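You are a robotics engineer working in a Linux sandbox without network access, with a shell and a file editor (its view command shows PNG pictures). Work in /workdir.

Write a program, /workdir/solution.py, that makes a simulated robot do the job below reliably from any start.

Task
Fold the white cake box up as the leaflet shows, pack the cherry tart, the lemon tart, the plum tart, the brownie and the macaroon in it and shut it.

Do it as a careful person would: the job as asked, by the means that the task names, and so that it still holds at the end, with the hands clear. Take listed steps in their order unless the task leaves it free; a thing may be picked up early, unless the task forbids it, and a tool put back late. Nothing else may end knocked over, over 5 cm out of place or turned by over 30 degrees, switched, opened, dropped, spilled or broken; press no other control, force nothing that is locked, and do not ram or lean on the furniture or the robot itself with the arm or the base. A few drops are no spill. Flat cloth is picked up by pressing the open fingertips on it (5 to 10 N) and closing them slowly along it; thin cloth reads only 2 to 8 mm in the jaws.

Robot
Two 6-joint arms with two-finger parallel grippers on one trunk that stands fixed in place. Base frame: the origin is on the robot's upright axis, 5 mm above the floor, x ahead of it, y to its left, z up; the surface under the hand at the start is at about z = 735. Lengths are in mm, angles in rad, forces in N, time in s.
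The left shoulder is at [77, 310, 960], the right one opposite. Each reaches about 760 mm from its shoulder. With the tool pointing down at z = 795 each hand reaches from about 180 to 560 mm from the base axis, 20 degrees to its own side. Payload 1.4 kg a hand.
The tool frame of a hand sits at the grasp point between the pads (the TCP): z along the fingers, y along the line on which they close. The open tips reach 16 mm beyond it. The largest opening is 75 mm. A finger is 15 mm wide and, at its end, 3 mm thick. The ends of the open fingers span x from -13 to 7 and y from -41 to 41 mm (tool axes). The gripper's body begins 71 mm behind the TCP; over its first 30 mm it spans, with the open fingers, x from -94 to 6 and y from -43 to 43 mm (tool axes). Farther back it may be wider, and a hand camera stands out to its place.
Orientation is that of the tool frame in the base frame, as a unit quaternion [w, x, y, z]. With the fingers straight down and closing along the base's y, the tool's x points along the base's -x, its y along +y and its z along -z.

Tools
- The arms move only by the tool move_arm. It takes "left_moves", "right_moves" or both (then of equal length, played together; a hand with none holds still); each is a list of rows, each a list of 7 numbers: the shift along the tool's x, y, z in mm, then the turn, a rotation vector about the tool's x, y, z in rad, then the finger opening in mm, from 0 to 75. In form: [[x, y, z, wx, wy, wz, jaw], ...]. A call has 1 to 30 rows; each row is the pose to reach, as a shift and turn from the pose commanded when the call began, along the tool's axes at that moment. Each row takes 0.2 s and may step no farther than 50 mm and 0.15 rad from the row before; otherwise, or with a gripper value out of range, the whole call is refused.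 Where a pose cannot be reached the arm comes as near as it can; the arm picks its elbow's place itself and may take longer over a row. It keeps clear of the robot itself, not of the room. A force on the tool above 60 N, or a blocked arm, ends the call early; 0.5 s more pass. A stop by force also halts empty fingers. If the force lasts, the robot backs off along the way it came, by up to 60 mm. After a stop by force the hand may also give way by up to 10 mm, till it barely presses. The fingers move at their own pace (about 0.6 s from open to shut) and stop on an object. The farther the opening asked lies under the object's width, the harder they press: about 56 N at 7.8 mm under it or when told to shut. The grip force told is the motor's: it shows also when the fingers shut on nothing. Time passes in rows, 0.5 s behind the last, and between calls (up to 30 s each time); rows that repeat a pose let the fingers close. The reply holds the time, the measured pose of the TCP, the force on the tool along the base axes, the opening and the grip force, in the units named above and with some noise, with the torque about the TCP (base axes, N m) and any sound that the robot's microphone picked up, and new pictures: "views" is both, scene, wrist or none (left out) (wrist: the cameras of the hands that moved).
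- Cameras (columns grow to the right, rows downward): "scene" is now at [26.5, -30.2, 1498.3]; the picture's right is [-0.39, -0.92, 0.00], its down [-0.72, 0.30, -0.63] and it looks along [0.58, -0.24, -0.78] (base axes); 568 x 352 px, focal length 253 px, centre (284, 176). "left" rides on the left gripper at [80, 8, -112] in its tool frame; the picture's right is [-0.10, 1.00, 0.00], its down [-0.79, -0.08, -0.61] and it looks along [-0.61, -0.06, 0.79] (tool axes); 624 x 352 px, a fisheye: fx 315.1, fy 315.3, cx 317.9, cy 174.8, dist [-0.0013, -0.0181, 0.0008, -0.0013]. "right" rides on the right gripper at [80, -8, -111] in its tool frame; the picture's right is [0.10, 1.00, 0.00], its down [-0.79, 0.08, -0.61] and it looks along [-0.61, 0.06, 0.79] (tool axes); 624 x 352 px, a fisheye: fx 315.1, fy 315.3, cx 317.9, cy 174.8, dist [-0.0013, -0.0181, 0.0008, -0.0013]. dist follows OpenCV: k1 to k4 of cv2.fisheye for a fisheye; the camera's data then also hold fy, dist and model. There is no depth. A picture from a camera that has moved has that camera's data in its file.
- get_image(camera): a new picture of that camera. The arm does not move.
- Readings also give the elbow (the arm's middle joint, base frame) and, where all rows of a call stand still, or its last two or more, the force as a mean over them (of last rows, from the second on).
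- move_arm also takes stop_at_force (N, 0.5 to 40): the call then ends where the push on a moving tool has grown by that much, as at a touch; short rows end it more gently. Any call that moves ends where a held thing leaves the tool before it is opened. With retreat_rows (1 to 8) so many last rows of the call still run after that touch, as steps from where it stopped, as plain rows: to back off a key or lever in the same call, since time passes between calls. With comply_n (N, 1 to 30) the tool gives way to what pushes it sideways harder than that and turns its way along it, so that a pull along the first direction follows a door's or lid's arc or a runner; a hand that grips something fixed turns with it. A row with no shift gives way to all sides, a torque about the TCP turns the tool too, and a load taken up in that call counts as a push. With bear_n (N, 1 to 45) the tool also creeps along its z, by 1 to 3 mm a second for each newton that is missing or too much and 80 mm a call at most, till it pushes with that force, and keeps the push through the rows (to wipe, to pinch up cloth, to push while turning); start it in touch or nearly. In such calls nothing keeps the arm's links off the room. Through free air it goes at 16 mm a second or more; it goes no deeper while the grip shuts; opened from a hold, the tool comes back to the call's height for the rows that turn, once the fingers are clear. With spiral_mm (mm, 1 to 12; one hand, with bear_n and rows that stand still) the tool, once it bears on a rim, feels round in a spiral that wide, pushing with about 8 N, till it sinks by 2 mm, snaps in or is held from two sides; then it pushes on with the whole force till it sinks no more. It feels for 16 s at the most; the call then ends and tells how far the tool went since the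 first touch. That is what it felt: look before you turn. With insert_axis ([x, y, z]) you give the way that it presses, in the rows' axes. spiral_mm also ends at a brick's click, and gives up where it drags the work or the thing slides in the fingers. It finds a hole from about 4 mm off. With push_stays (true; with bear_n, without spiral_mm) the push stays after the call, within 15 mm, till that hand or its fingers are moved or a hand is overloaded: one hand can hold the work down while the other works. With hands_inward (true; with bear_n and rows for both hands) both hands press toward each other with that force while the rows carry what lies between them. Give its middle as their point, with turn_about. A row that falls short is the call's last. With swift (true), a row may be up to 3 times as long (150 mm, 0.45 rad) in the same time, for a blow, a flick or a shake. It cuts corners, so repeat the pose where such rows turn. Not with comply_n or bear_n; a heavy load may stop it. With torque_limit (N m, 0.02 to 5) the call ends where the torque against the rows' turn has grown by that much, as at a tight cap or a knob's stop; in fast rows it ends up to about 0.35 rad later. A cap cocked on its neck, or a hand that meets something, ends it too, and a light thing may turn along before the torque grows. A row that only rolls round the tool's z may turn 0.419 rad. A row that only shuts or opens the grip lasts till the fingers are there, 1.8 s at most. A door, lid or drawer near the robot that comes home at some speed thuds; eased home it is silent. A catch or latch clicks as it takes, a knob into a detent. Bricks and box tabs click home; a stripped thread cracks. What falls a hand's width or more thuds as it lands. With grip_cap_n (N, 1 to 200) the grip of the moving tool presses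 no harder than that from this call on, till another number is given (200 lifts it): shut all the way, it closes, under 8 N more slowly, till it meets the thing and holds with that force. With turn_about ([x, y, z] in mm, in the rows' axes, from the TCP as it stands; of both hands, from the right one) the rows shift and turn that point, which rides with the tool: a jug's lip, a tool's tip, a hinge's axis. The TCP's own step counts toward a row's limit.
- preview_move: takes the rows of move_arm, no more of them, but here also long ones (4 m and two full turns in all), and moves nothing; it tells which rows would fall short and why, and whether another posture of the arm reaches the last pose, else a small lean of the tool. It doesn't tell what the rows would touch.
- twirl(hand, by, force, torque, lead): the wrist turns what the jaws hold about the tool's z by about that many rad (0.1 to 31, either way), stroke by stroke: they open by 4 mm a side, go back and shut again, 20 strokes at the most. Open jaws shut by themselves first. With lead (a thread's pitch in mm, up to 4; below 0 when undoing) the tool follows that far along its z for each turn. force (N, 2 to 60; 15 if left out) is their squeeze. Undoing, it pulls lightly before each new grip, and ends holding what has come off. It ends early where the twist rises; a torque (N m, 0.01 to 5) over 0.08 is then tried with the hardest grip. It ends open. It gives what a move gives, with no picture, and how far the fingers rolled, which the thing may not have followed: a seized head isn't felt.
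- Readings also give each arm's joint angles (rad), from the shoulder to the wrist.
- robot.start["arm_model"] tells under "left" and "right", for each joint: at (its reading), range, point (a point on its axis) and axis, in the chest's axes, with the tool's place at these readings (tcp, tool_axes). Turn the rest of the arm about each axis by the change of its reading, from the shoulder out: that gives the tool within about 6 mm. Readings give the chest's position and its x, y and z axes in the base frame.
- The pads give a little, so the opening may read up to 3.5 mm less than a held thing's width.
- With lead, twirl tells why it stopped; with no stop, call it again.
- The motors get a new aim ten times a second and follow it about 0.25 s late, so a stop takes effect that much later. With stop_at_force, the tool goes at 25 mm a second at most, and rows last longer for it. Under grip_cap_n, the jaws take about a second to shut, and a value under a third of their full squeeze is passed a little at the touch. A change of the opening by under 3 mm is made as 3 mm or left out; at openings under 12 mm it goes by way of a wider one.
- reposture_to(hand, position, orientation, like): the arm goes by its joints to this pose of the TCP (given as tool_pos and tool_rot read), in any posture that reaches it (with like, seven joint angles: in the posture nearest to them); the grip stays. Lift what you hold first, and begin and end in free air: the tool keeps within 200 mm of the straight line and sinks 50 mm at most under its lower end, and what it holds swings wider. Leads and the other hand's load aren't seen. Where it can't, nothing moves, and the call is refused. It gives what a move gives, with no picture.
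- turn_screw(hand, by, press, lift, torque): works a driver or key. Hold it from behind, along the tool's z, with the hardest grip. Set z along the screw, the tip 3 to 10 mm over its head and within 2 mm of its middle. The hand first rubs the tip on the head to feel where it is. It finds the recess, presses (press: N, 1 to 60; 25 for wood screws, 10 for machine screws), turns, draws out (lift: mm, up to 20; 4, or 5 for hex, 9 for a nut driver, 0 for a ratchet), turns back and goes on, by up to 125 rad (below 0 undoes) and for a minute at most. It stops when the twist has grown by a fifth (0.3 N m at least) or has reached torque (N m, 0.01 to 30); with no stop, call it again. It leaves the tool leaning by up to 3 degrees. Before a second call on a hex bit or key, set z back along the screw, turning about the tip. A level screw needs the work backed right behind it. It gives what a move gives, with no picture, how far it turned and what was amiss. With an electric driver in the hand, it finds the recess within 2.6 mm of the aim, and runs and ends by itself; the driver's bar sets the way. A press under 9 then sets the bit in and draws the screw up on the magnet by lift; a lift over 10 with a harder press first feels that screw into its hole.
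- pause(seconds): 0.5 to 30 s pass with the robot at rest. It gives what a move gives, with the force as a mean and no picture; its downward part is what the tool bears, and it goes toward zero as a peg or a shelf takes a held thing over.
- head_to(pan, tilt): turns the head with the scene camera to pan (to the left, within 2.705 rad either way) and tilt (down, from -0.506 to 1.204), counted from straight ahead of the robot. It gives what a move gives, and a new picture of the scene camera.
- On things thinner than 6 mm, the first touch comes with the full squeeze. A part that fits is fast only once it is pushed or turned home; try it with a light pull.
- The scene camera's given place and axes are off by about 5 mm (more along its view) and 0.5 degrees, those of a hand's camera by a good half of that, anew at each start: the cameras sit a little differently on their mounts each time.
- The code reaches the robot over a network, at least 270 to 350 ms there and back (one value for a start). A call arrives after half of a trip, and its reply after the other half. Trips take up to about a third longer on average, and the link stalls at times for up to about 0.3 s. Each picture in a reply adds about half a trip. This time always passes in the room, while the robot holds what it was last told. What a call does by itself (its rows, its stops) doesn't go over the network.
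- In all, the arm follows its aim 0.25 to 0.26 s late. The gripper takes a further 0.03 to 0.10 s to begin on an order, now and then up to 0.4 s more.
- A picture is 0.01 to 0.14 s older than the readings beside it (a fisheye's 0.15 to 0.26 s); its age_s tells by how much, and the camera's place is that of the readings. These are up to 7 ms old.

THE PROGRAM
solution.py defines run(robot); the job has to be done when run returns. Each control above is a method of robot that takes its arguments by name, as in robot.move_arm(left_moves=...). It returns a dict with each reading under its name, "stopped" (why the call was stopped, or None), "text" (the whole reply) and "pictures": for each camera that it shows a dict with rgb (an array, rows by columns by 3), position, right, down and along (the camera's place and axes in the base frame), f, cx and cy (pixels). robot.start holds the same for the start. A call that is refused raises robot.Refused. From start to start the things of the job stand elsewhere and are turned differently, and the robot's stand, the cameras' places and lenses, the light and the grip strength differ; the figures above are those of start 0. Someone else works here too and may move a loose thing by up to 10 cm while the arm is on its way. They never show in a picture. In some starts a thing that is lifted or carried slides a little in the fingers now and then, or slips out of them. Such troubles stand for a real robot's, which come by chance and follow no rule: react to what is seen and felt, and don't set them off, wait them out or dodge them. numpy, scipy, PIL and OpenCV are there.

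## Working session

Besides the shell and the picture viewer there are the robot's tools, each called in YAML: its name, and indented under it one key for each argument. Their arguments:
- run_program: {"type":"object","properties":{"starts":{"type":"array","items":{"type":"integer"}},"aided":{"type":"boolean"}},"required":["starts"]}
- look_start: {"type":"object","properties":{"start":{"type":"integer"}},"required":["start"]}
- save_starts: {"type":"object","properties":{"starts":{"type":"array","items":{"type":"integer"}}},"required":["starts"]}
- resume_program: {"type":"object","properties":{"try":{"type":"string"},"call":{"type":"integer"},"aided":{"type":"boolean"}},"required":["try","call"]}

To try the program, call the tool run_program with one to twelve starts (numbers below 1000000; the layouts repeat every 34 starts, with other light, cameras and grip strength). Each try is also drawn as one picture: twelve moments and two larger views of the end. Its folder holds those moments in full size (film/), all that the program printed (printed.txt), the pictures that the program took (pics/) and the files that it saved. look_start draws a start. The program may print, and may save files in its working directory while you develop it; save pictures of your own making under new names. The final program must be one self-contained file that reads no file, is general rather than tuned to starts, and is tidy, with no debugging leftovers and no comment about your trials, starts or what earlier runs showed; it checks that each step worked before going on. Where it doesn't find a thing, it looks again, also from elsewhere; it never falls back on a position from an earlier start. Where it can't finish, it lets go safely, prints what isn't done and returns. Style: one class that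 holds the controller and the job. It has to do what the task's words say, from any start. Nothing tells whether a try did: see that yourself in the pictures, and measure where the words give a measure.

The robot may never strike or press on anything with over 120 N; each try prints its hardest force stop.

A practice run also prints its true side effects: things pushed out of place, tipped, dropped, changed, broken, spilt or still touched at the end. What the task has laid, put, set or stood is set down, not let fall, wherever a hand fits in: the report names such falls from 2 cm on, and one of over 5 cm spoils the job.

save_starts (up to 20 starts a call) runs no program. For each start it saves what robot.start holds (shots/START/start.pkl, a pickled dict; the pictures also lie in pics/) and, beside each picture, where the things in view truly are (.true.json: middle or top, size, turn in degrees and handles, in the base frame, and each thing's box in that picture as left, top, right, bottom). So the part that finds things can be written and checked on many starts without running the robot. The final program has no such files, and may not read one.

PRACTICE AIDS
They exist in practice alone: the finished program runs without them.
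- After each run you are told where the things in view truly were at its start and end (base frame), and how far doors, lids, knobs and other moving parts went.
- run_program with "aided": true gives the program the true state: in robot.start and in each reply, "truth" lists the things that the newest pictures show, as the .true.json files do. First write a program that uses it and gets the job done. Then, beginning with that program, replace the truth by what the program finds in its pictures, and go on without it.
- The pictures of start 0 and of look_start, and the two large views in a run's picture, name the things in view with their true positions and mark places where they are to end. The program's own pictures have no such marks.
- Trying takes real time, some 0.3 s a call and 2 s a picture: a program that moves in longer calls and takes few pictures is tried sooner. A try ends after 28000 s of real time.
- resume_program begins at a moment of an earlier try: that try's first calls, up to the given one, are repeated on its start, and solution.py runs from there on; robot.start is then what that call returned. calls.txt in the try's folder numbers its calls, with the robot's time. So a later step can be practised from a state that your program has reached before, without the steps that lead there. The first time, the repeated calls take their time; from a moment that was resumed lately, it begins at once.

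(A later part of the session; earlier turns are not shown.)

```bash
cd /workdir; cat dev/p4_fold.py
```

```text
    # ------------------------------------------------------------------ placing fingers at a crease

    def crease(self, name, along=0.):
        """A frame on the underside of a panel's crease: x along it, y away from the parent, z up from the parent."""
        parent, point, away, _ = PANELS[name]
        R = np.array([[away[1], -away[0], 0], [*away, 0], UP]).T
        return self.box() @ self.panel_poses()[parent] @ pose(R, [*point, 0]) @ pose(p=[along, 0, 0])

    @staticmethod
    def fingertip(frame, stance, point, tilt, jaw, force=(0, 0), offset=0.):
        """The end of the fingers at a point (out, up) from a crease, exerting a force (out, up) there.

        The jaws close across the crease, and the tilt raises the outer finger. The offset tells how far
        outward from the middle of the jaws the point lies.
        """
        R = about([1, 0, 0], tilt)
        point, force = np.array([stance.along, *point]), frame[:3, 1:3] @ force
        M = (frame @ pose(R @ about([0, 1, 0], -stance.flip * stance.pitch), point + .1 * abs(stance.pitch) * R[:, 2])
             @ pose(np.diag([-stance.flip, stance.flip, -1.]), [0, -offset, 0]) @ pose(p=-TIP))
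        return Way(M, float(np.clip(jaw, 0, 75)), np.r_[force, np.cross(apply(frame, point) - M[:3, 3], force)])

    def astride(self, frame, stance, inset, tilt, jaw, height=0., press=0., share=0.):
        """The inner fingertip on the card inside a crease, the outer one beyond it, where it bears a share of the press."""
        way = self.fingertip(frame, stance, (-inset - 2.5, CARD + height), tilt, jaw, (0, -press), -jaw / 2 - 2.5)
        return way._replace(push=way.push - np.r_[0, 0, 0, share * press * jaw * frame[:3, 0]])

    @staticmethod
    def stances(hands, alongs, pitches):
        """All stances of these kinds, those from early in each list first."""
        stances = [Stance(*kind) for kind in product(hands, (1, -1), alongs, pitches)]
        return sorted(stances, key=lambda s: 3 * hands.index(s.hand) + .7 * alongs.index(s.along) + 2 * pitches.index(s.pitch))

    def hover(self, hand, make):
        """Brings a hand to the waypoint that make() gives and looks, till the box is seen to have stayed."""
        for _ in range(4):
            way = make()
            self.see(self.travel(hand, way.pose, way.jaw, hold=2, views='both', grip=200))
            if np.linalg.norm(gap(way.pose, make().pose) * [1, 1, .3, 100, 100, 100]) < 15:
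                return
        raise Trouble('the box keeps moving')

    # ------------------------------------------------------------------ bending a flap against a braced finger

    def profile(self, name):
        """Length and angle of a flap out to the corner that a finger takes; how far out and up the flap reaches."""
        poses = self.panel_poses()
        to_crease = inverse(self.crease(name)) @ self.box()
        chain = {'top': ('top', 'inner'), 'front': ('front', 'top', 'inner')}.get(name, (name,))
        ends = [apply(to_crease @ poses[part], [*(np.add(PANELS[part][1], LENGTH[part] * np.array(PANELS[part][2]))), CARD / 2])
                for part in chain]
        y, z = ends[int(name == 'top' or name == 'front' and self.angle(name) < FLAT)][1:] - [0, CARD / 2]
        return np.hypot(y, z), np.degrees(np.arctan2(z, y)), max(0., *(end[1] for end in ends)), max(end[2] for end in ends)

    @staticmethod
    def stroke(length, inset, start, target):
        """Tilts, jaw openings and flap angles of a stroke.

        The hand first rolls the flap up without sliding on its edge; if the flap is then steep enough
        to slide, the jaws close on to the target.
        """
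        def edge(angle, tilt):
            """The opening at which the outer finger touches the flap, and how far up the finger its edge lies."""
            root = polar(CARD / 2, angle - 90 - tilt) + polar(inset + 2.5, -tilt) + polar(CARD / 2, -90 - tilt)
            end = root + polar(length, angle - tilt)
            at_tip = root[0] + (end[0] - root[0]) * np.clip(-root[1] / (end[1] - root[1] + 1e-9), 0, 1)
            return max(end[0], at_tip if angle > 90 else 0) - 2.5, end[1]

        first = -np.degrees(np.arctan2(CARD, length + inset + 6)) if start < FLAT else 0.
        path, angle, grip = [], start, edge(start, first)[1]
        for tilt in np.linspace(first, TILT, 9):
            while angle < min(target, 88 + tilt) and edge(angle + .5, tilt)[1] <= grip:
                angle += .5
            path.append((tilt, edge(angle, tilt)[0], angle))
        if angle > STEEP:
            path += [(TILT, edge(step, TILT)[0], step) for step in np.linspace(angle, target, int(abs(target - angle) / 9) + 2)[1:]]
        return path

    def flap_stance(self, name):
        frame, points = self.crease(name), self.obstacles(box=False)

        def room(stance):
            at = partial(self.astride, frame, stance, 36)
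            ways = [self.astride(frame, stance, 22, HEEL, 75, press=PRESS, share=.5), at(TILT, 18, press=PRESS),
                    at(TILT, 60, press=PRESS), at(0, 75, 75)]
            least = self.room(stance.hand, ways, points)
            return least + 12 * (least > 8 and not stance.pitch)

        alongs = {'side': (0, -25, 25, -50, 50), 'wing': (0, -25, 25), 'flap': (0, -25, 25)}.get(name[:4], (0,))
        return self.roomiest(self.stances(('right', 'left'), alongs, (0, 12, 22)), room)

    def side_stance(self, pick):
        """Of the sides still to be folded, the one that pick (max or min) takes by its room."""
        names = sorted(('sideR', 'sideL'), key=self.angle)
        plans = {name: self.flap_stance(name) for name in names[:1 + int(self.angle(names[1]) < 74)]}
        name = pick(sorted(plans, reverse=True), key=lambda each: min(plans[each][0], AMPLE))
        return plans[name][0], (name, plans[name][1])

    def level_on(self, hand, at, axis):
        """Rolls a pressing hand from its outer fingertip towards the inner one. Returns the tilt at which both bear."""
        most = -np.inf
        for tilt in np.arange(HEEL, 1.5, .7):
            moment = axis @ self.move(**{hand: [at(tilt)]})[hand + '_moment']
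            most = max(most, moment)
            if moment < most - .6:
                return tilt - .35
        return HEEL + 1 if most < 0 else -2.

    def approach(self, name, stance, target):
        """Brings a hand over a flap. Returns the stroke to make and the maker of its waypoints."""
        def plan():
            length, start, extent, height = self.profile(name)
            inset = min(48. if name == 'front' else 36., 68 - extent)
            at = partial(self.astride, self.crease(name), stance, inset)
            return at(0, 75, max(height + 20, 58)), self.stroke(length, inset, max(0., start), target + start - self.angle(name)), at

        if np.linalg.norm(gap(self.goal[stance.hand].pose, plan()[0].pose) * [1, 1, .3, 100, 100, 100]) > 25:
            self.hover(stance.hand, lambda: plan()[0])
        return plan()

    def prise(self, name, stance, misses):
        """Lifts a flat flap by friction on its edge, with the outer fingertip starting on the table. Returns as bend does.

        The top of the front wall is pinched gently, or the crease next to it would bend in its stead.
        The table helps to take the pinch, unless it has proved slippery.
        """
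        above, ((_, width, start), *path), at = self.approach(name, stance, 90)
        hand, gentle, spare, relief = stance.hand, name == 'top', at.args[2] - 10, .4 * self.slippery
        firm = not gentle and self.off_trunk(hand, at(HEEL, 75, press=PRESS + 6, share=.5)) > 2
        pressing = partial(at, jaw=75, press=PRESS + 6 * firm, share=.5)
        self.move(**{hand: [above, at(HEEL, 75, 10), at(HEEL, 75, 2)._replace(speed=30), pressing(HEEL)]}, speed=100)
        first = self.level_on(hand, pressing, self.crease(name)[:3, 0])
        ways = [pressing(first + 6.5 * part, share=.5 - .2 * part - min(4 * part, relief))._replace(jaw=width - spare)
                for part in np.linspace(-.25, 1, 21).clip(0) ** 1.5]
        path = [point for point in path if first + 7 < point[0] and (gentle or point[0] < 17)]
        ways += [pressing(tilt, jaw=jaw, share=.35 * (1 - tilt / TILT) - relief)._replace(jaw=jaw - spare) for tilt, jaw, _ in path]
        self.move(**{hand: ways}, speed=20, grip=(9 if gentle else 22) * (1, 1.2, .85)[misses % 3])
        return path[-1][2] - start + self.angle(name), at

    def bend(self, name, stance, target):
        """One stroke on a flap that stands off the table; it stays held. Returns the angle planned and the maker of the waypoints."""
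        above, ((_, width, start), *path), at = self.approach(name, stance, target)
        _, last_jaw, last_angle = path[-1]
        reached, low = last_angle - start + self.angle(name), name not in ('front', 'top') and start < 20
        through, spare = reached > target - 3, 9 + 9 * low
        ways = [above._replace(speed=100), at(0, 75, 5)._replace(speed=100), at(0, 75, -1)._replace(speed=30), at(0, 75, press=PRESS),
                *[at(0, width, press=PRESS)._replace(jaw=width - spare)] * 5]
        for tilt, jaw, angle in path:
            pinch = jaw - spare * (angle < last_angle - 5 or not through)
            way = at(tilt, jaw, press=PRESS, share=-.25 * self.slippery)
            ways.append(way._replace(jaw=float(np.clip(pinch, last_jaw * through, 75))))
        self.move(**{stance.hand: ways}, speed=45 - 15 * low, hold=8 if through else 1, grip=8 if name == 'top' else 13 + 2 * low)
        return reached, at

    def unbend(self, hand, at, height):
        """Lets a bent flap go, rises and takes pictures."""
        self.slippery |= np.linalg.norm(gap(self.tool(hand), self.goal[hand].pose)[:2]) > 16
        jaw, tilt = self.reading[hand + '_gripper_width'], np.degrees(np.linalg.norm(gap(at(0, 75).pose, self.goal[hand].pose)[3:]))
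        ways = [at(tilt - 4, min(jaw + 15, 75), press=PRESS), at(tilt / 2, min(max(jaw + 15, 65), 75), press=PRESS / 2),
                at(0, 75, press=8), at(0, 75, 3), at(0, 75, height)]
        return self.move(**{hand: ways}, speed=90, hold=2, grip=200, views='both')

    def fold_flap(self, name, stance):
        """Strokes a flap till it is seen to rest steeply enough."""
        target, wanted, enough = FOLDS[name.rstrip('RL')]
        self.calibrate(stance.hand)
        self.park(OTHER[stance.hand])
        misses = 0
        for _ in range(14):
            before = self.angle(name)
            if before >= (enough if misses else wanted) or misses > 4:
                break
            if name != 'front' and before < FLAT + 9 * (misses > 0):
                reached, at = self.prise(name, stance, misses + self.failures)
            else:
                reached, at = self.bend(name, stance, target)
            reply = self.unbend(stance.hand, at, 90 if name == 'front' else 65)
            self.loosen(**{name: (max(before, SET * (min(reached, 150) - FLEX)), 8)})
            self.see(reply, name, highest=self.angle(name) + 16)
            misses = (misses + 1) * (self.angle(name) < before + 2)
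            if self.juts_out():
                break
        if self.angle(name) < enough:
            raise Trouble('a flap springs back too far')

    # ------------------------------------------------------------------ holding the card down

    def holding(self, hold, height=0., press=0.):
        """Both open fingertips on the card, or at a height above it."""
        frame = self.box() @ pose(about(UP, hold.heading), [hold.u, hold.v, CARD])
        return self.fingertip(frame, Stance(hold.hand, -1, 0, hold.pitch), (0, height), 0, 75, (0, -press))

    def hold_down(self, hold):
        at = partial(self.holding, hold)
        self.hover(hold.hand, lambda: at(65))
        self.move(**{hold.hand: [at(65), at(6), at(-1)._replace(speed=30), at(0, PRESS)]}, speed=100, hold=1)

    def lift_off(self, hand):
        """Stops pressing, opens the jaws if they grip, and parks the hand."""
        way, width = self.goal[hand], self.reading[hand + '_gripper_width']
        jaw = min(width + 18, 75.) if width > 3 else way.jaw
        if way.push.any() or jaw > way.jaw + 3:
            self.move(**{hand: [way._replace(jaw=jaw), way._replace(jaw=jaw, push=way.push / 6), Way(way.pose, jaw)]}, hold=1)
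        self.park(hand)

    # ------------------------------------------------------------------ the ears

    def ear_ways(self, name, stance):
        """The back of the inner finger hooks the ear round, the jaws pinch it to its side wall and let it go."""
        side = PANELS[name][0]
        frame, sense = self.crease(side), -np.prod(np.sign(PANELS[name][1]))
        flare = LENGTH[side] * np.cos(np.radians(np.clip(self.angle(side), 75, 90)))

        def at(inner, outer, beyond, height=12):
            return self.astride(frame, stance._replace(along=sense * (83.2 + beyond)), inner, 0, inner + outer, height)

        pinch, end = 6.5 if name.startswith('bear') else 22.5, 52 - .3 * stance.pitch
        path = finer([(-17 - flare, 29 + flare, end), (2 - flare, 10 + flare, end), (16, 10 + flare, end - 6),
                      (28, 10 + flare, end - 21), (33, 9 + flare, 5), (28, 4, -18), (pinch, 1.5, -28)], 3)
        away = finer([path[-1], (30, 2, -24), (52, 2, -20)], 3)
        return (at(*path[0], 62), [at(*point) for point in path],
                [at(*point) for point in away] + [at(52, 16, -20), at(52, 16, -20, 62), at(37, 38, 5, 75)])

    def ear_stances(self, name):
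        """A stance at the ear for one hand, and a hold on the card for the other."""
        points, ways, holds = self.obstacles(box=False), {}, {}
        aside = -45 * np.sign(PANELS[name][1][0])
        places = {'left': (-60, -115) if name.startswith('bear') else (-162,),
                  'right': (190,) if name.startswith('bear') else (60, 115)}
        for hand, heading in zip(HANDS, (-90, 90)):
            options = [Hold(hand, u, v, heading + turn, pitch)
                       for pitch, u, v, turn in product((38, 25), (0, aside), places[hand], (0, -30, 30)) if v > -160 or not turn]
            holds[OTHER[hand]] = options
        alone, chosen = {}, {}

        def hold_room(stance, hold):
            held = self.holding(hold, 0, PRESS)
            if hold not in alone:
                alone[hold] = self.room(hold.hand, [held, self.holding(hold, 65)], points)
            return min(alone[hold], self.room(stance.hand, ways[stance], points, held) - 8) if alone[hold] > 0 else alone[hold]

        def room(stance):
            above, sweep, away = self.ear_ways(name, stance)
            ways[stance] = [away[-3], away[-1], *sweep[::6], above]
            least = self.room(stance.hand, ways[stance], points)
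            if least > 0:
                least, chosen[stance] = self.roomiest(holds[stance.hand], partial(hold_room, stance))
            return least

        least, stance = self.roomiest(self.stances(('right', 'left'), [0], (20, 30, 10)), room)
        return least, (chosen.get(stance), stance)

    def fold_ear(self, name, choice):
        hold, stance = choice
        hand, enough = stance.hand, 85 if name.startswith('bear') else 66
        for each in HANDS:
            self.calibrate(each)
        self.park(hand)
        self.hold_down(hold)
        for _ in range(3):
            if self.angle(name) < enough:
                self.hover(hand, lambda: self.ear_ways(name, stance)[0])
                above, sweep, away = self.ear_ways(name, stance)
                self.move(**{hand: [above] + sweep}, speed=60, hold=5, grip=10)
                reply = self.move(**{hand: away}, speed=80, hold=2, grip=200, views='both')
                self.loosen(**{name: (enough + 8, 8)})
                self.see(reply, PANELS[name][0], name)
        if self.angle(name) < enough:
            raise Trouble('an ear springs back too far')
        self.park(hand)
        self.lift_off(hold.hand)

    # ------------------------------------------------------------------ the front wall

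    def roll_ways(self, stance):
        """With the outer fingertip braced at the front wall's foot, the inner one levels the inner wall and rolls it over."""
        frame = self.crease('front')

        def at(lean, jaw, foot=(4, 0), force=(0, 0)):
            return self.fingertip(frame, stance, foot, -lean, jaw, force, jaw / 2 + 2.5)

        level = [at(62, 60, (32, 8)), at(62, 60, (8, 1)), at(62, 60, force=(-5, -8)),
                 *(at(*point, force=(-12, -12)) for point in finer([(62, 60), (51, 57), (42, 60)], 3)), at(42, 60, force=(-8, -20))]
        path = finer([(42, 60), (35, 54), (30, 47), (26, 39), (22, 31), (17, 23)], 3)
        return at(56, 60, (62, 40)), level, [at(*point, force=(-5, -30)) for point in path]

    def upright(self, stance):
        """The room and the stance for the same hand when it stands upright over the front wall."""
        return self.roomiest([stance._replace(pitch=stance.pitch + more) for more in (0, 8, 16, 24)], lambda option: min(
            self.ease(stance.hand, self.fingertip(self.crease('front'), option, (-4, z), 0, 40)) for z in (4, 70)))

    def roll_stances(self):
        """Stances of the hand that holds the front wall up and of the one that rolls the inner wall over."""
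        frame, points = self.crease('front'), self.obstacles(box=False)

        def room(pair):
            holder, roller = pair
            at = partial(self.astride, frame, holder, 34)
            held = at(TILT + 4, 52, press=PRESS)
            least = self.room(holder.hand, [held, at(0, 75, press=PRESS), at(0, 75, 90)], points)
            if least < 0:
                return least
            above, _, roll = self.roll_ways(roller)
            return min(least, self.room(roller.hand, [above, *roll[::5]], points, held), self.upright(roller)[0])

        return self.roomiest([(holder, roller) for roller in self.stances(['left'], (45, -45), (0, 12, 24))
                              for holder in self.stances(['right'], [-50 * np.sign(roller.along)], (12, 0, 22))], room)

    def level_inner_wall(self, holder, roller):
        """Brings the rolling hand on to the wall that the other holds up. The box gives way a little, as both hands feel."""
        above = self.roll_ways(roller)[0]
        self.see(self.travel(roller.hand, above.pose, above.jaw, hold=2, views='both'), 'top')
        above, level, _ = self.roll_ways(roller)
        pivot = apply(self.tool(holder.hand), TIP)
        self.move(**{roller.hand: [above] + level}, speed=60, hold=1)
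        shift = apply(self.tool(holder.hand), TIP) - pivot
        tips = apply(self.tool(roller.hand), TIP + np.outer([-.5, .5], [0, level[-1].jaw, 0])) - shift
        turn = min(0., apply(inverse(self.crease('front')), tips)[:, 1].max()) / (roller.along - holder.along)
        self.x[PLACE] = *(pivot + shift + rotation(turn * UP) @ (self.x[:3] - pivot))[:2], self.x[5] + turn

    def roll_down(self, holder, roller):
        """One hand holds the front wall up while the other rolls the inner wall down over the ears, and stays there."""
        hand = roller.hand
        self.park(hand)
        _, held = self.bend('front', holder, FOLDS['front'][0])
        self.loosen(front=(81, 3), fearR=(93, 6), fearL=(93, 6))
        self.level_inner_wall(holder, roller); rep(self,'left','front',*WATCH)
        _, level, roll = self.roll_ways(roller)
        held = partial(self.astride, self.crease('front'), *held.args[1:])
        back = partial(self.astride, self.crease('front'), holder, 48, TILT)
        self.move(**{holder.hand: [held(TILT, 66, press=PRESS), held(TILT, 66, press=3), held(TILT, 70, 2), back(75, 2),
                                   back(75, press=PRESS), back(60, press=PRESS)]}, speed=50, hold=2, grip=10); rep(self,'left','front',*WATCH)
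        for _ in range(3):
            self.move(**{hand: roll}, speed=45, hold=3, grip=40); rep(self,'left','front',*WATCH)
            if self.reading[hand + '_gripper_width'] < roll[-1].jaw + 6:
                break
            self.move(**{hand: roll[::-2] + level[:-3:-1]}, speed=45, hold=3); rep(self,'left','front',*WATCH)
        else:
            self.move(**{hand: level[::-1]}, speed=60)
            raise Trouble('the inner wall jams on the ears')
        self.hold_middle(holder, roller)

    def hold_middle(self, holder, roller):
        """The holding hand lets the front wall go and holds the floor down in its middle, out of the other hand's way."""
        back, middle = (partial(self.astride, self.crease('front'), holder, inset, TILT, 75) for inset in (48, 95))
        ways = [*[back(press=PRESS)] * 3, back(press=6), back(4), back(20), middle(20), middle(-1)._replace(speed=40), middle(press=14)]
        rolled = self.goal[roller.hand]
        self.move(**{roller.hand: [rolled._replace(push=rolled.push / 3)], holder.hand: ways}, speed=80); rep(self,'left','front',*WATCH)
        self.loosen(**LOCKED)

    def squeeze_home(self, stance):
        """The jaws squeeze and rock the double wall till its tabs are over their slots, then ease off and let them sink in.

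        The fingertips stay well above the floor, or the inner one would get caught in a slot.
        """
        def at(height, tilt, jaw, press=0., out=-3.4):
            return self.fingertip(frame, stance, (out, height), tilt, jaw, (0, -press))

        hand, frame = stance.hand, self.crease('front')
        for height in range(16, 46, 5):
            self.move(**{hand: [at(height, -2, 32, out=-12)]}, speed=70, hold=1); rep(self,'left','front',*WATCH)
            if apply(inverse(frame) @ self.tool(hand), TIP)[2] > 13:
                break
        for _ in range(4):
            self.move(**{hand: [at(15, -2, 0)]}, speed=70, hold=6, grip=200); rep(self,'left','front',*WATCH)
            for _ in range(3):
                if self.reading[hand + '_gripper_width'] > 9.5:
                    rocking = ((-7, 5), (-7, 5), (0, 15), (10, 20), (10, 20), (10, 20), (0, 5))
                    ways = [at(15, tilt, 0, press) for tilt, press in rocking]
                    self.move(**{hand: [way for way in ways if self.solve(hand, way.pose, leeway=.1) is not None]}, speed=45, hold=1); rep(self,'left','front',*WATCH)
            for jaw, press in ((0, 3), (13, 0)):
                if self.clicks < 2:
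                    self.move(**{hand: [at(14, 1, 0, press), at(14, 1, jaw, press)]}, hold=4, grip=1); rep(self,'left','front',*WATCH)
            if self.clicks > 1:
                break
        ways = [*[at(14, 0, 13)] * 2, *[at(14, 0, 75)] * 5, at(70, 0, 75)]
        self.see(self.move(**{hand: ways}, speed=80, hold=2, grip=9, views='both'), 'front', 'inner'); rep(self,'left','front',*WATCH)

    def press_home(self):
        """Both open fingertips press on the top of the double wall, over its tabs, if a hand has room for that."""
        def room(option):
            return self.room(option.hand, [self.holding(option, 42, 15), self.holding(option, 75)], points)

        points = self.obstacles(box=False)
        least, hold = self.roomiest([Hold(hand, 0, -80, heading, pitch)
                                     for pitch, hand, heading in product((0, 12, 24), HANDS, (90, -90))], room)
        if least > 0:
            self.park(OTHER[hold.hand])
            self.hover(hold.hand, lambda: self.holding(hold, 75))
            ways = [self.holding(hold, 75)]
            for v in (-79, -83, -75):
                at = partial(self.holding, hold._replace(v=v))
                ways += [at(52), at(42)._replace(speed=30), *[at(42, 17)] * 4, at(42), at(55)]
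            self.move(**{hold.hand: ways + ways[:1]}, speed=80); rep(self,hold.hand,'front',*WATCH)

    def double_wall(self, pair):
        """Rolls the inner wall down, if it is not, and locks its tabs in the floor."""
        def over(height):
            return self.fingertip(self.crease('front'), stance, (-12, height), 0, 50)

        holder, roller = pair
        stance = self.upright(roller)[1]
        if self.clicks < 2:
            if self.angle('front') + self.angle('top') + self.angle('inner') > 245:
                self.park(holder.hand)
                self.hover(roller.hand, lambda: over(70))
                self.move(**{roller.hand: [over(70), over(16)]}, speed=80)
            else:
                self.roll_down(holder, roller)
            self.squeeze_home(stance)
            self.lift_off(holder.hand)
        if self.clicks or self.angle('front') > 80:
            self.press_home()
        if self.clicks < 2:
            raise Trouble('the tabs did not click home')
        self.loosen(**LOCKED)
        self.rims = self.rim_points(locked=True)

    # ------------------------------------------------------------------ the back wall

    def raise_ways(self, wing, stance):
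        """A hand takes the lid by a wing, swings it up about the back crease, lets it back to where it rests and leaves."""
        hinge, frame = self.crease('back'), self.crease(wing)

        def at(angle, lift=0., jaw=0., height=11.):
            swung = hinge @ pose(about([1, 0, 0], max(0., angle - self.angle('back')))) @ inverse(hinge) @ frame
            return self.fingertip(swung, stance, (0, height), 0, jaw, (0, lift))

        swing = finer([(0, 0), (12, 7), (28, 7), (56, 4), (85, 4), (85, 4), (60, 2), (35, 0)], 3)
        return [at(0, 0, 40, 62), at(0, 0, 40), *[at(0)] * 5], [at(*point) for point in swing], [*[at(35, 0, 36)] * 4, at(35, 0, 36, 70)]

    def raise_stances(self):
        """A hold on the floor for the left hand, and a wing with a stance at it for the right one."""
        points, chosen = self.obstacles(box=False), {}

        def room(option):
            take, swing, leave = self.raise_ways(*option)
            least = self.room('right', [take[0], *swing[::6], leave[-1]], points)
            if least > 0:
                aside = -30 * np.sign(PANELS[option[0]][1][0])
                holds = [Hold('left', aside, v, heading, pitch) for v in (40, 25) for pitch in (30, 38) for heading in (-90, -75, -60, -120)]
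                own, chosen[option] = self.roomiest(holds, lambda hold: self.room(
                    'left', [self.holding(hold, 0, PRESS)], points, swing[12]) if self.ease('left', self.holding(hold, 65)) > 0 else -1)
                least = min(least, own)
            return least

        options = [(wing, Stance('right', -side, along * side, -backward))
                   for backward, along in product((33, 24), (9, 30)) for wing, side in (('wingR', 1), ('wingL', -1))]
        least, option = self.roomiest(options, room)
        return least, (chosen.get(option), option)

    def raise_back(self, choice):
        hold, option = choice
        self.park('right')
        self.hold_down(hold)
        self.hover('right', lambda: self.raise_ways(*option)[0][0])
        take, swing, leave = self.raise_ways(*option)
        self.move(right=take + swing, speed=60, grip=30)
        reply = self.move(right=leave, speed=80, hold=2, grip=200, views='both')
        self.loosen(back=(35, 8))
        self.see(reply, 'back')
        if self.angle('back') + self.angle('lid') < 27:
            raise Trouble('the back wall did not come up')
        self.park('right')
        self.lift_off('left')
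```

```bash
cd /workdir; cat dev/p0_head.py
```

```text
"""Folds the cake box as its leaflet shows, packs the five pastries in it and shuts it.

Lengths are in mm and poses are 4x4 matrices. The box frame has its origin on the table under the
middle of the box's floor, u towards the box's right side, v towards its back and z up.
"""
import re
from collections import namedtuple
from contextlib import suppress
from functools import partial
from itertools import product

import cv2
import numpy as np
from scipy.spatial import ConvexHull
from scipy.spatial.distance import cdist
from scipy.spatial.transform import Rotation

HANDS = ('left', 'right')
OTHER = {'left': 'right', 'right': 'left'}
UP = np.array([0., 0., 1.])


def rotation(vector):
    return cv2.Rodrigues(np.asarray(vector, float))[0]


def rotvec(matrix):
    return Rotation.from_matrix(matrix).as_rotvec()


def unit(v):
    v = np.asarray(v, float)
    return v / (np.linalg.norm(v, axis=-1, keepdims=True) + 1e-12)


def about(axis, degrees):
    return rotation(unit(axis) * np.radians(degrees))


def pose(R=np.eye(3), p=(0, 0, 0)):
    M = np.eye(4)
    M[:3, :3], M[:3, 3] = R, p
    return M


def inverse(M):
    return pose(M[:3, :3].T, -M[:3, :3].T @ M[:3, 3])


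def apply(M, points):
    return np.asarray(points, float) @ M[:3, :3].T + M[:3, 3]


def nudged(M, twist):
    """The pose shifted by twist[:3] and turned on the spot by twist[3:]."""
    return pose(rotation(twist[3:]) @ M[:3, :3], M[:3, 3] + twist[:3])


def gap(A, B):
    """The twist that nudges pose A into pose B."""
    return np.r_[B[:3, 3] - A[:3, 3], rotvec(B[:3, :3] @ A[:3, :3].T)]


def inside(polygon, points):
    a = np.asarray(polygon, float)
    b = np.roll(a, -1, 0)
    x, y = points[:, 0, None], points[:, 1, None]
    cross = (b[:, 0] - a[:, 0]) * (y - a[:, 1]) / (b[:, 1] - a[:, 1] + 1e-12) + a[:, 0]
    return (((a[:, 1] > y) != (b[:, 1] > y)) & (x < cross)).sum(1) % 2 == 1


def project(picture, points):
    """Pixels of points that are given in the camera's own frame."""
    x, y, z = points[..., 0], points[..., 1], points[..., 2]
    if picture.get('model') == 'fisheye':
        r = np.hypot(x, y) + 1e-9
        angle = np.arctan2(r, z)
        scale = angle * np.polyval([*picture['dist'][::-1], 1], np.minimum(angle, 1.4) ** 2) / r
    else:
        scale = 1 / np.maximum(z, 1.)
    return np.stack([picture['cx'] + picture['f'] * scale * x,
                     picture['cy'] + picture.get('fy', picture['f']) * scale * y], -1)


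def rays(picture, pixels):
    """Unit rays through pixels, in the camera's own frame."""
    pixels = np.asarray(pixels, float)
    x = (pixels[..., 0] - picture['cx']) / picture['f']
    y = (pixels[..., 1] - picture['cy']) / picture.get('fy', picture['f'])
    if picture.get('model') != 'fisheye':
        return unit(np.stack([x, y, np.ones_like(x)], -1))
    angle = r = np.hypot(x, y) + 1e-9
    for _ in range(6):
        angle = r / np.polyval([*picture['dist'][::-1], 1], angle ** 2)
    return np.stack([np.sin(angle) * x / r, np.sin(angle) * y / r, np.cos(angle)], -1)


def sample(image, pixels):
    pixels = np.asarray(pixels, np.float32)
    return cv2.remap(image, pixels[..., 0], pixels[..., 1], cv2.INTER_LINEAR, borderMode=cv2.BORDER_REPLICATE)


def corners(low, high):
    return np.array([[x, y, z] for x in (low[0], high[0]) for y in (low[1], high[1]) for z in (low[2], high[2])], float)


def filled(vertices):
    """Points along the edges of a convex body."""
    pairs = np.unique(np.sort(ConvexHull(vertices).simplices[:, [[0, 1], [1, 2], [2, 0]]].reshape(-1, 2)), axis=0)
    return np.unique(np.vstack([np.linspace(a, b, int(np.linalg.norm(b - a) / 18) + 2) for a, b in vertices[pairs]]), axis=0)


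def finer(path, parts):
    """The path with each leg cut into parts."""
    path = np.array(path, float)
    return np.vstack([path[:1], *np.linspace(path[:-1], path[1:], parts + 1, axis=1)[:, 1:]])


def polar(radius, degrees):
    return radius * np.array([np.cos(np.radians(degrees)), np.sin(np.radians(degrees))])


def wrapped(radians):
    return (radians + np.pi) % (2 * np.pi) - np.pi


# A grid of places (x, y) on and around the table, CELL apart.
CELL = 4.
GRID = np.stack(np.meshgrid(np.arange(0, 1100, CELL), np.arange(-900, 760, CELL), indexing='ij'), -1)


def cells(points):
    """Column and row of places in the grid."""
    return (np.asarray(points)[..., 1::-1] - GRID[0, 0, ::-1]) / CELL


def disc(radius):
    return cv2.getStructuringElement(cv2.MORPH_ELLIPSE, (2 * radius + 1,) * 2)


def grown(mask, radius):
    return cv2.dilate(mask.astype(np.uint8), disc(radius)) > 0


def opened(mask, radius):
    return grown(~grown(~mask, radius), radius)


def depth(mask):
    """For each cell of the grid how far it lies inside the mask."""
    inner, outer = (cv2.distanceTransform(part.astype(np.uint8), cv2.DIST_L2, 5) for part in (mask, ~mask))
    return CELL * (inner - outer)


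def largest_patch(mask):
    count, labels = cv2.connectedComponents(mask.astype(np.uint8))
    return mask & (labels == np.bincount(labels.ravel(), mask.ravel(), count).argmax())


def convex(mask):
    if not mask.any():
        return mask
    return cv2.fillConvexPoly(mask.astype(np.uint8), cv2.convexHull(np.argwhere(mask)[:, ::-1].astype(np.int32)), 1) > 0


def beyond_edge(score):
    """The cells beyond the straight line that cuts the most negative score off the near side of the grid."""
    def cut(degrees):
        steps = ((GRID @ polar(1, degrees) + 900) / CELL).astype(int)
        total = np.cumsum(np.bincount(steps.ravel(), score.ravel()))
        return total.min(), steps > total.argmin()

    return min(map(cut, range(-50, 51)), key=lambda option: option[0])[1]


def blank_panels():
    """name: (parent, point on the crease, direction away from the crease, outline), on the flat blank."""
    def both(half):
        return half + [(-u, v) for u, v in half[::-1]]

    panels = {
        'floor': (None, None, None, both([(96.5, -86.5), (96.5, 86.5)])),
        'front': ('floor', (0, -86.5), (0, -1), both([(97.7, -127.7), (97.7, -86.5)])),
        'top': ('front', (0, -127.7), (0, -1), both([(93.7, -134.5), (93.7, -127.7)])),
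        'inner': ('top', (0, -134.5), (0, -1), both([(37.5, -173.4), (37.5, -176.1), (72, -176.1), (72, -173.4),
                                                     (91.7, -173.4), (93, -134.5)])),
        'back': ('floor', (0, 86.5), (0, 1), both([(96.5, 86.5), (96.5, 127.5)])),
        'lid': ('back', (0, 127.5), (0, 1), both([(92.3, 127.5), (92.3, 290.5)])),
        'flap': ('lid', (0, 290.5), (0, 1), both([(86.2, 290.5), (75.2, 323.5)]))}
    for name, s in (('R', 1), ('L', -1)):
        def mirrored(points):
            return [(s * u, v) for u, v in points][::s]

        panels['side' + name] = ('floor', (s * 96.5, 0), (s, 0), mirrored(
            [(96.5, -83.2), (137.5, -83.2), (137.5, 83.2), (96.5, 83.2)]))
        panels['fear' + name] = ('side' + name, (s * 117, -83.2), (0, -1), mirrored(
            [(99.8, -135.3), (124.3, -135.3), (135.4, -117.5), (135.4, -83.2), (99.8, -83.2)]))
        panels['bear' + name] = ('side' + name, (s * 117, 83.2), (0, 1), mirrored(
            [(99.5, 83.2), (135.4, 83.2), (135.4, 112.7), (124.3, 130.8), (99.5, 130.8)]))
        panels['wing' + name] = ('lid', (s * 92.3, 209), (s, 0), mirrored(
            [(92.3, 132), (102, 135.8), (111, 145.2), (118.3, 155.8), (124.8, 170), (124.8, 271), (92.3, 284)]))
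    return panels


CARD = 3.
PANELS = blank_panels()
NAMES = list(PANELS)
LENGTH = {name: ((np.array(outline) - point) @ away).max() for name, (_, point, away, outline) in PANELS.items() if point}
LENGTH['inner'] = 39.
SLOTS = [[(s * 36.5, -77.6), (s * 72.8, -77.6), (s * 72.8, -81.4), (s * 36.5, -81.4)][::s] for s in (1, -1)]


def turned_body(*rings, sides=16):
    """Points round a body, from its rings (radius, height)."""
    return np.array([[*polar(radius, (k + .5) * 360 / sides), z] for radius, z in rings for k in range(sides)])


# For each pastry its width, the height at which to grip it, its body and the part of it that shows its own colour.
Pastry = namedtuple('Pastry', 'width waist body face')
TART = Pastry(46, 10, turned_body((19, 0), (23, 20)), turned_body((17, 20)))
PASTRIES = {'cherry tart': TART, 'lemon tart': TART, 'plum tart': TART,
            'brownie': Pastry(40, 11, *[turned_body((28, 0), (28, 24), sides=4)] * 2),
            'macaroon': Pastry(42, 6, *[turned_body((20, 0), (21, 6), (18, 16), (10, 23), (1, 25))] * 2)}

# The thickness of their board, the height at which they are carried, and places (u, v) for them in the box.
BOARD, CARRY = 12., 62.
BERTHS = [(-49, 38), (-49, -32), (49, 38), (49, -32), (0, 3), (0, 44), (0, -38), (-56, 3), (56, 3)]

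# Colours against the white card's, as logarithms of red to green, green to blue and brightness: means and spreads.
COLOURS = {'cherry tart': ((1.1, 0, -1.2), (.3, .27, .35)),
           'lemon tart': ((.19, 1.2, -.5), (.06, .27, .35)),
           'plum tart': ((.48, -.4, -1.1), (.15, .25, .35)),
           'brownie': ((.25, .1, -1.15), (.05, .06, .35)),
           'macaroon': ((.13, .24, -.1), (.045, .05, .3)),
           'crust': ((.23, .48, -.4), (.05, .1, .35)),
           'board': ((.29, .33, -.75), (.055, .09, .35)),
           'table': ((-.25, .1, -.7), (.12, .08, .45)),
           'grey': ((0, 0, -.5), (.04, .05, .7))}
IN_GLARE = {'cherry tart': ('plum tart', 'brownie'), 'plum tart': ('brownie',), 'lemon tart': ('macaroon',)}

# The right arm at zero angles, from the chest; the left one is its mirror image.
AXIS_POINTS = np.array([[60, -300, 0], [80, -300, 0], [80, -300, 264], [20, -300, 509], [20, -300, 583],
                        [20, -300, 583]], float)
AXES = np.array([[0, 0, 1], [0, 1, 0], [0, 1, 0], [0, 1, 0], [1, 0, 0], [0, 1, 0]], float)
TOOL = pose(about([1, 0, 0], -90), [64, -133.7, 583])
MIRROR = {'right': np.eye(4), 'left': np.diag([1., -1, 1, 1])}
SHOULDER = {hand: apply(MIRROR[hand], AXIS_POINTS[0]) for hand in HANDS}
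SPAN = np.array([[-2.58, -1.53, .3, -1.535, .04, -2.055], [3.01, 2.05, 3.05, 1.535, 3.1, 2.055]])
STIFFNESS = np.array([68, 68, 68, 8.5, 8.5, 8.5]) * 1000
MOST_GIVE = .35
JOINT_LAG = np.array([.005, .011, .010, .008, .008, .008])

# In the tool frame: one finger with the jaws shut, the rest of the hand, and the end of the fingers.
FINGER = np.array([[6.5, 0, 16], [6.5, 2.5, 16], [-5.5, 0, 16], [-5.5, 2.5, 16], [7, 0, -66], [7, 25, -66],
                   [7, 25, -50], [7, 8, -12], [-56, 0, -36], [-56, 20, -40], [-94, 0, -55], [-94, 25, -55]], float)
BODY = [corners((-94, -45, -100), (7, 45, -62)), corners((-78, -34, -190), (-10, 34, -100)),
        corners((-10, -22, -126), (95, 22, -98))]
FILLED = [filled(part) for part in [FINGER] + BODY]
TIP = np.array([.5, 0, 16])

# A waypoint: true pose, jaw opening, the push to exert there (force and moment) and speed in mm a second.
Way = namedtuple('Way', 'pose jaw push speed', defaults=(None, np.zeros(6), None))

# How a hand stands to a crease: which way round, where along it, and how far it leans to its camera's side.
Stance = namedtuple('Stance', 'hand flip along pitch')

# How a hand presses on the card: where in the box frame, with what heading, and how far it leans to its camera's side.
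Hold = namedtuple('Hold', 'hand u v heading pitch')

# How a hand holds a pastry: the place of its foot, the way the fingers point, how far they lean and fall short of its middle,
# and the height at which they grip it.
Grasp = namedtuple('Grasp', 'x y z heading pitch short waist')

# A stroke presses this hard (N) and rolls the hand from HEEL to TILT. A crease keeps the share SET of what it was bent
# beyond FLEX. A flap counts as flat below FLAT, and its edge slides on a finger beyond STEEP (degrees).
PRESS, HEEL, TILT, SET, FLEX, FLAT, STEEP = 24., -5.5, 32., .62, 14., 8., 96.

# For each kind of flap the angle to bend it to, the angle at which it should rest afterwards, and the least that will do.
FOLDS = {'side': (163, 77, 75), 'top': (135, 52, 52), 'front': (84, 26, 26), 'wing': (165, 87, 83), 'flap': (112, 48, 48)}

# Angles and spreads of the creases that the locked front wall holds.
LOCKED = {'front': (89, 1), 'top': (88, 1), 'inner': (91, 1), 'sideR': (88.5, 1), 'sideL': (88.5, 1), 'fearR': (90, 1), 'fearL': (90, 1)}

# Angles from which to start looking for a panel that hangs on another one of unknown angle.
GUESSES = {'inner': (0, 30, 57, 99), 'lid': (0, 15, 30, 45, 60, 95)}

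# Room to spare for a hand: no more than AMPLE is looked for, and with less than ENOUGH the box is moved.
AMPLE, ENOUGH = 20., 4.

# Where the hands wait, and the place of the box (x, y, yaw) at which both arms reach best round it.
PARKED = {hand: Way(pose(np.diag([-1., 1, -1]), [250, y, 1000]), 75.) for hand, y in zip(HANDS, (480, -480))}
WORKPLACE = np.array([415, -75, np.radians(185)])

# A step of the job and the creases that it bends: plan() gives its room and how the hands stand, do() takes the latter.
Step = namedtuple('Step', 'what creases plan do')

# Layout of the filter's state: the box's pose, each arm's joint offsets and remaining pose error,
# the scene camera's pose error and the angles of the creases (degrees).
BOX, PLACE = slice(0, 6), [0, 1, 5]
OFFSETS = {'left': slice(6, 12), 'right': slice(18, 24)}
SLACK = {'left': slice(12, 18), 'right': slice(24, 30), 'scene': slice(30, 36)}
CREASE = {name: 35 + i for i, name in enumerate(NAMES) if i}
SLACK_SD = np.array([1.5, 1.5, 1.5, .006, .006, .006])


class Trouble(Exception):
    """A step that could not be done."""
```

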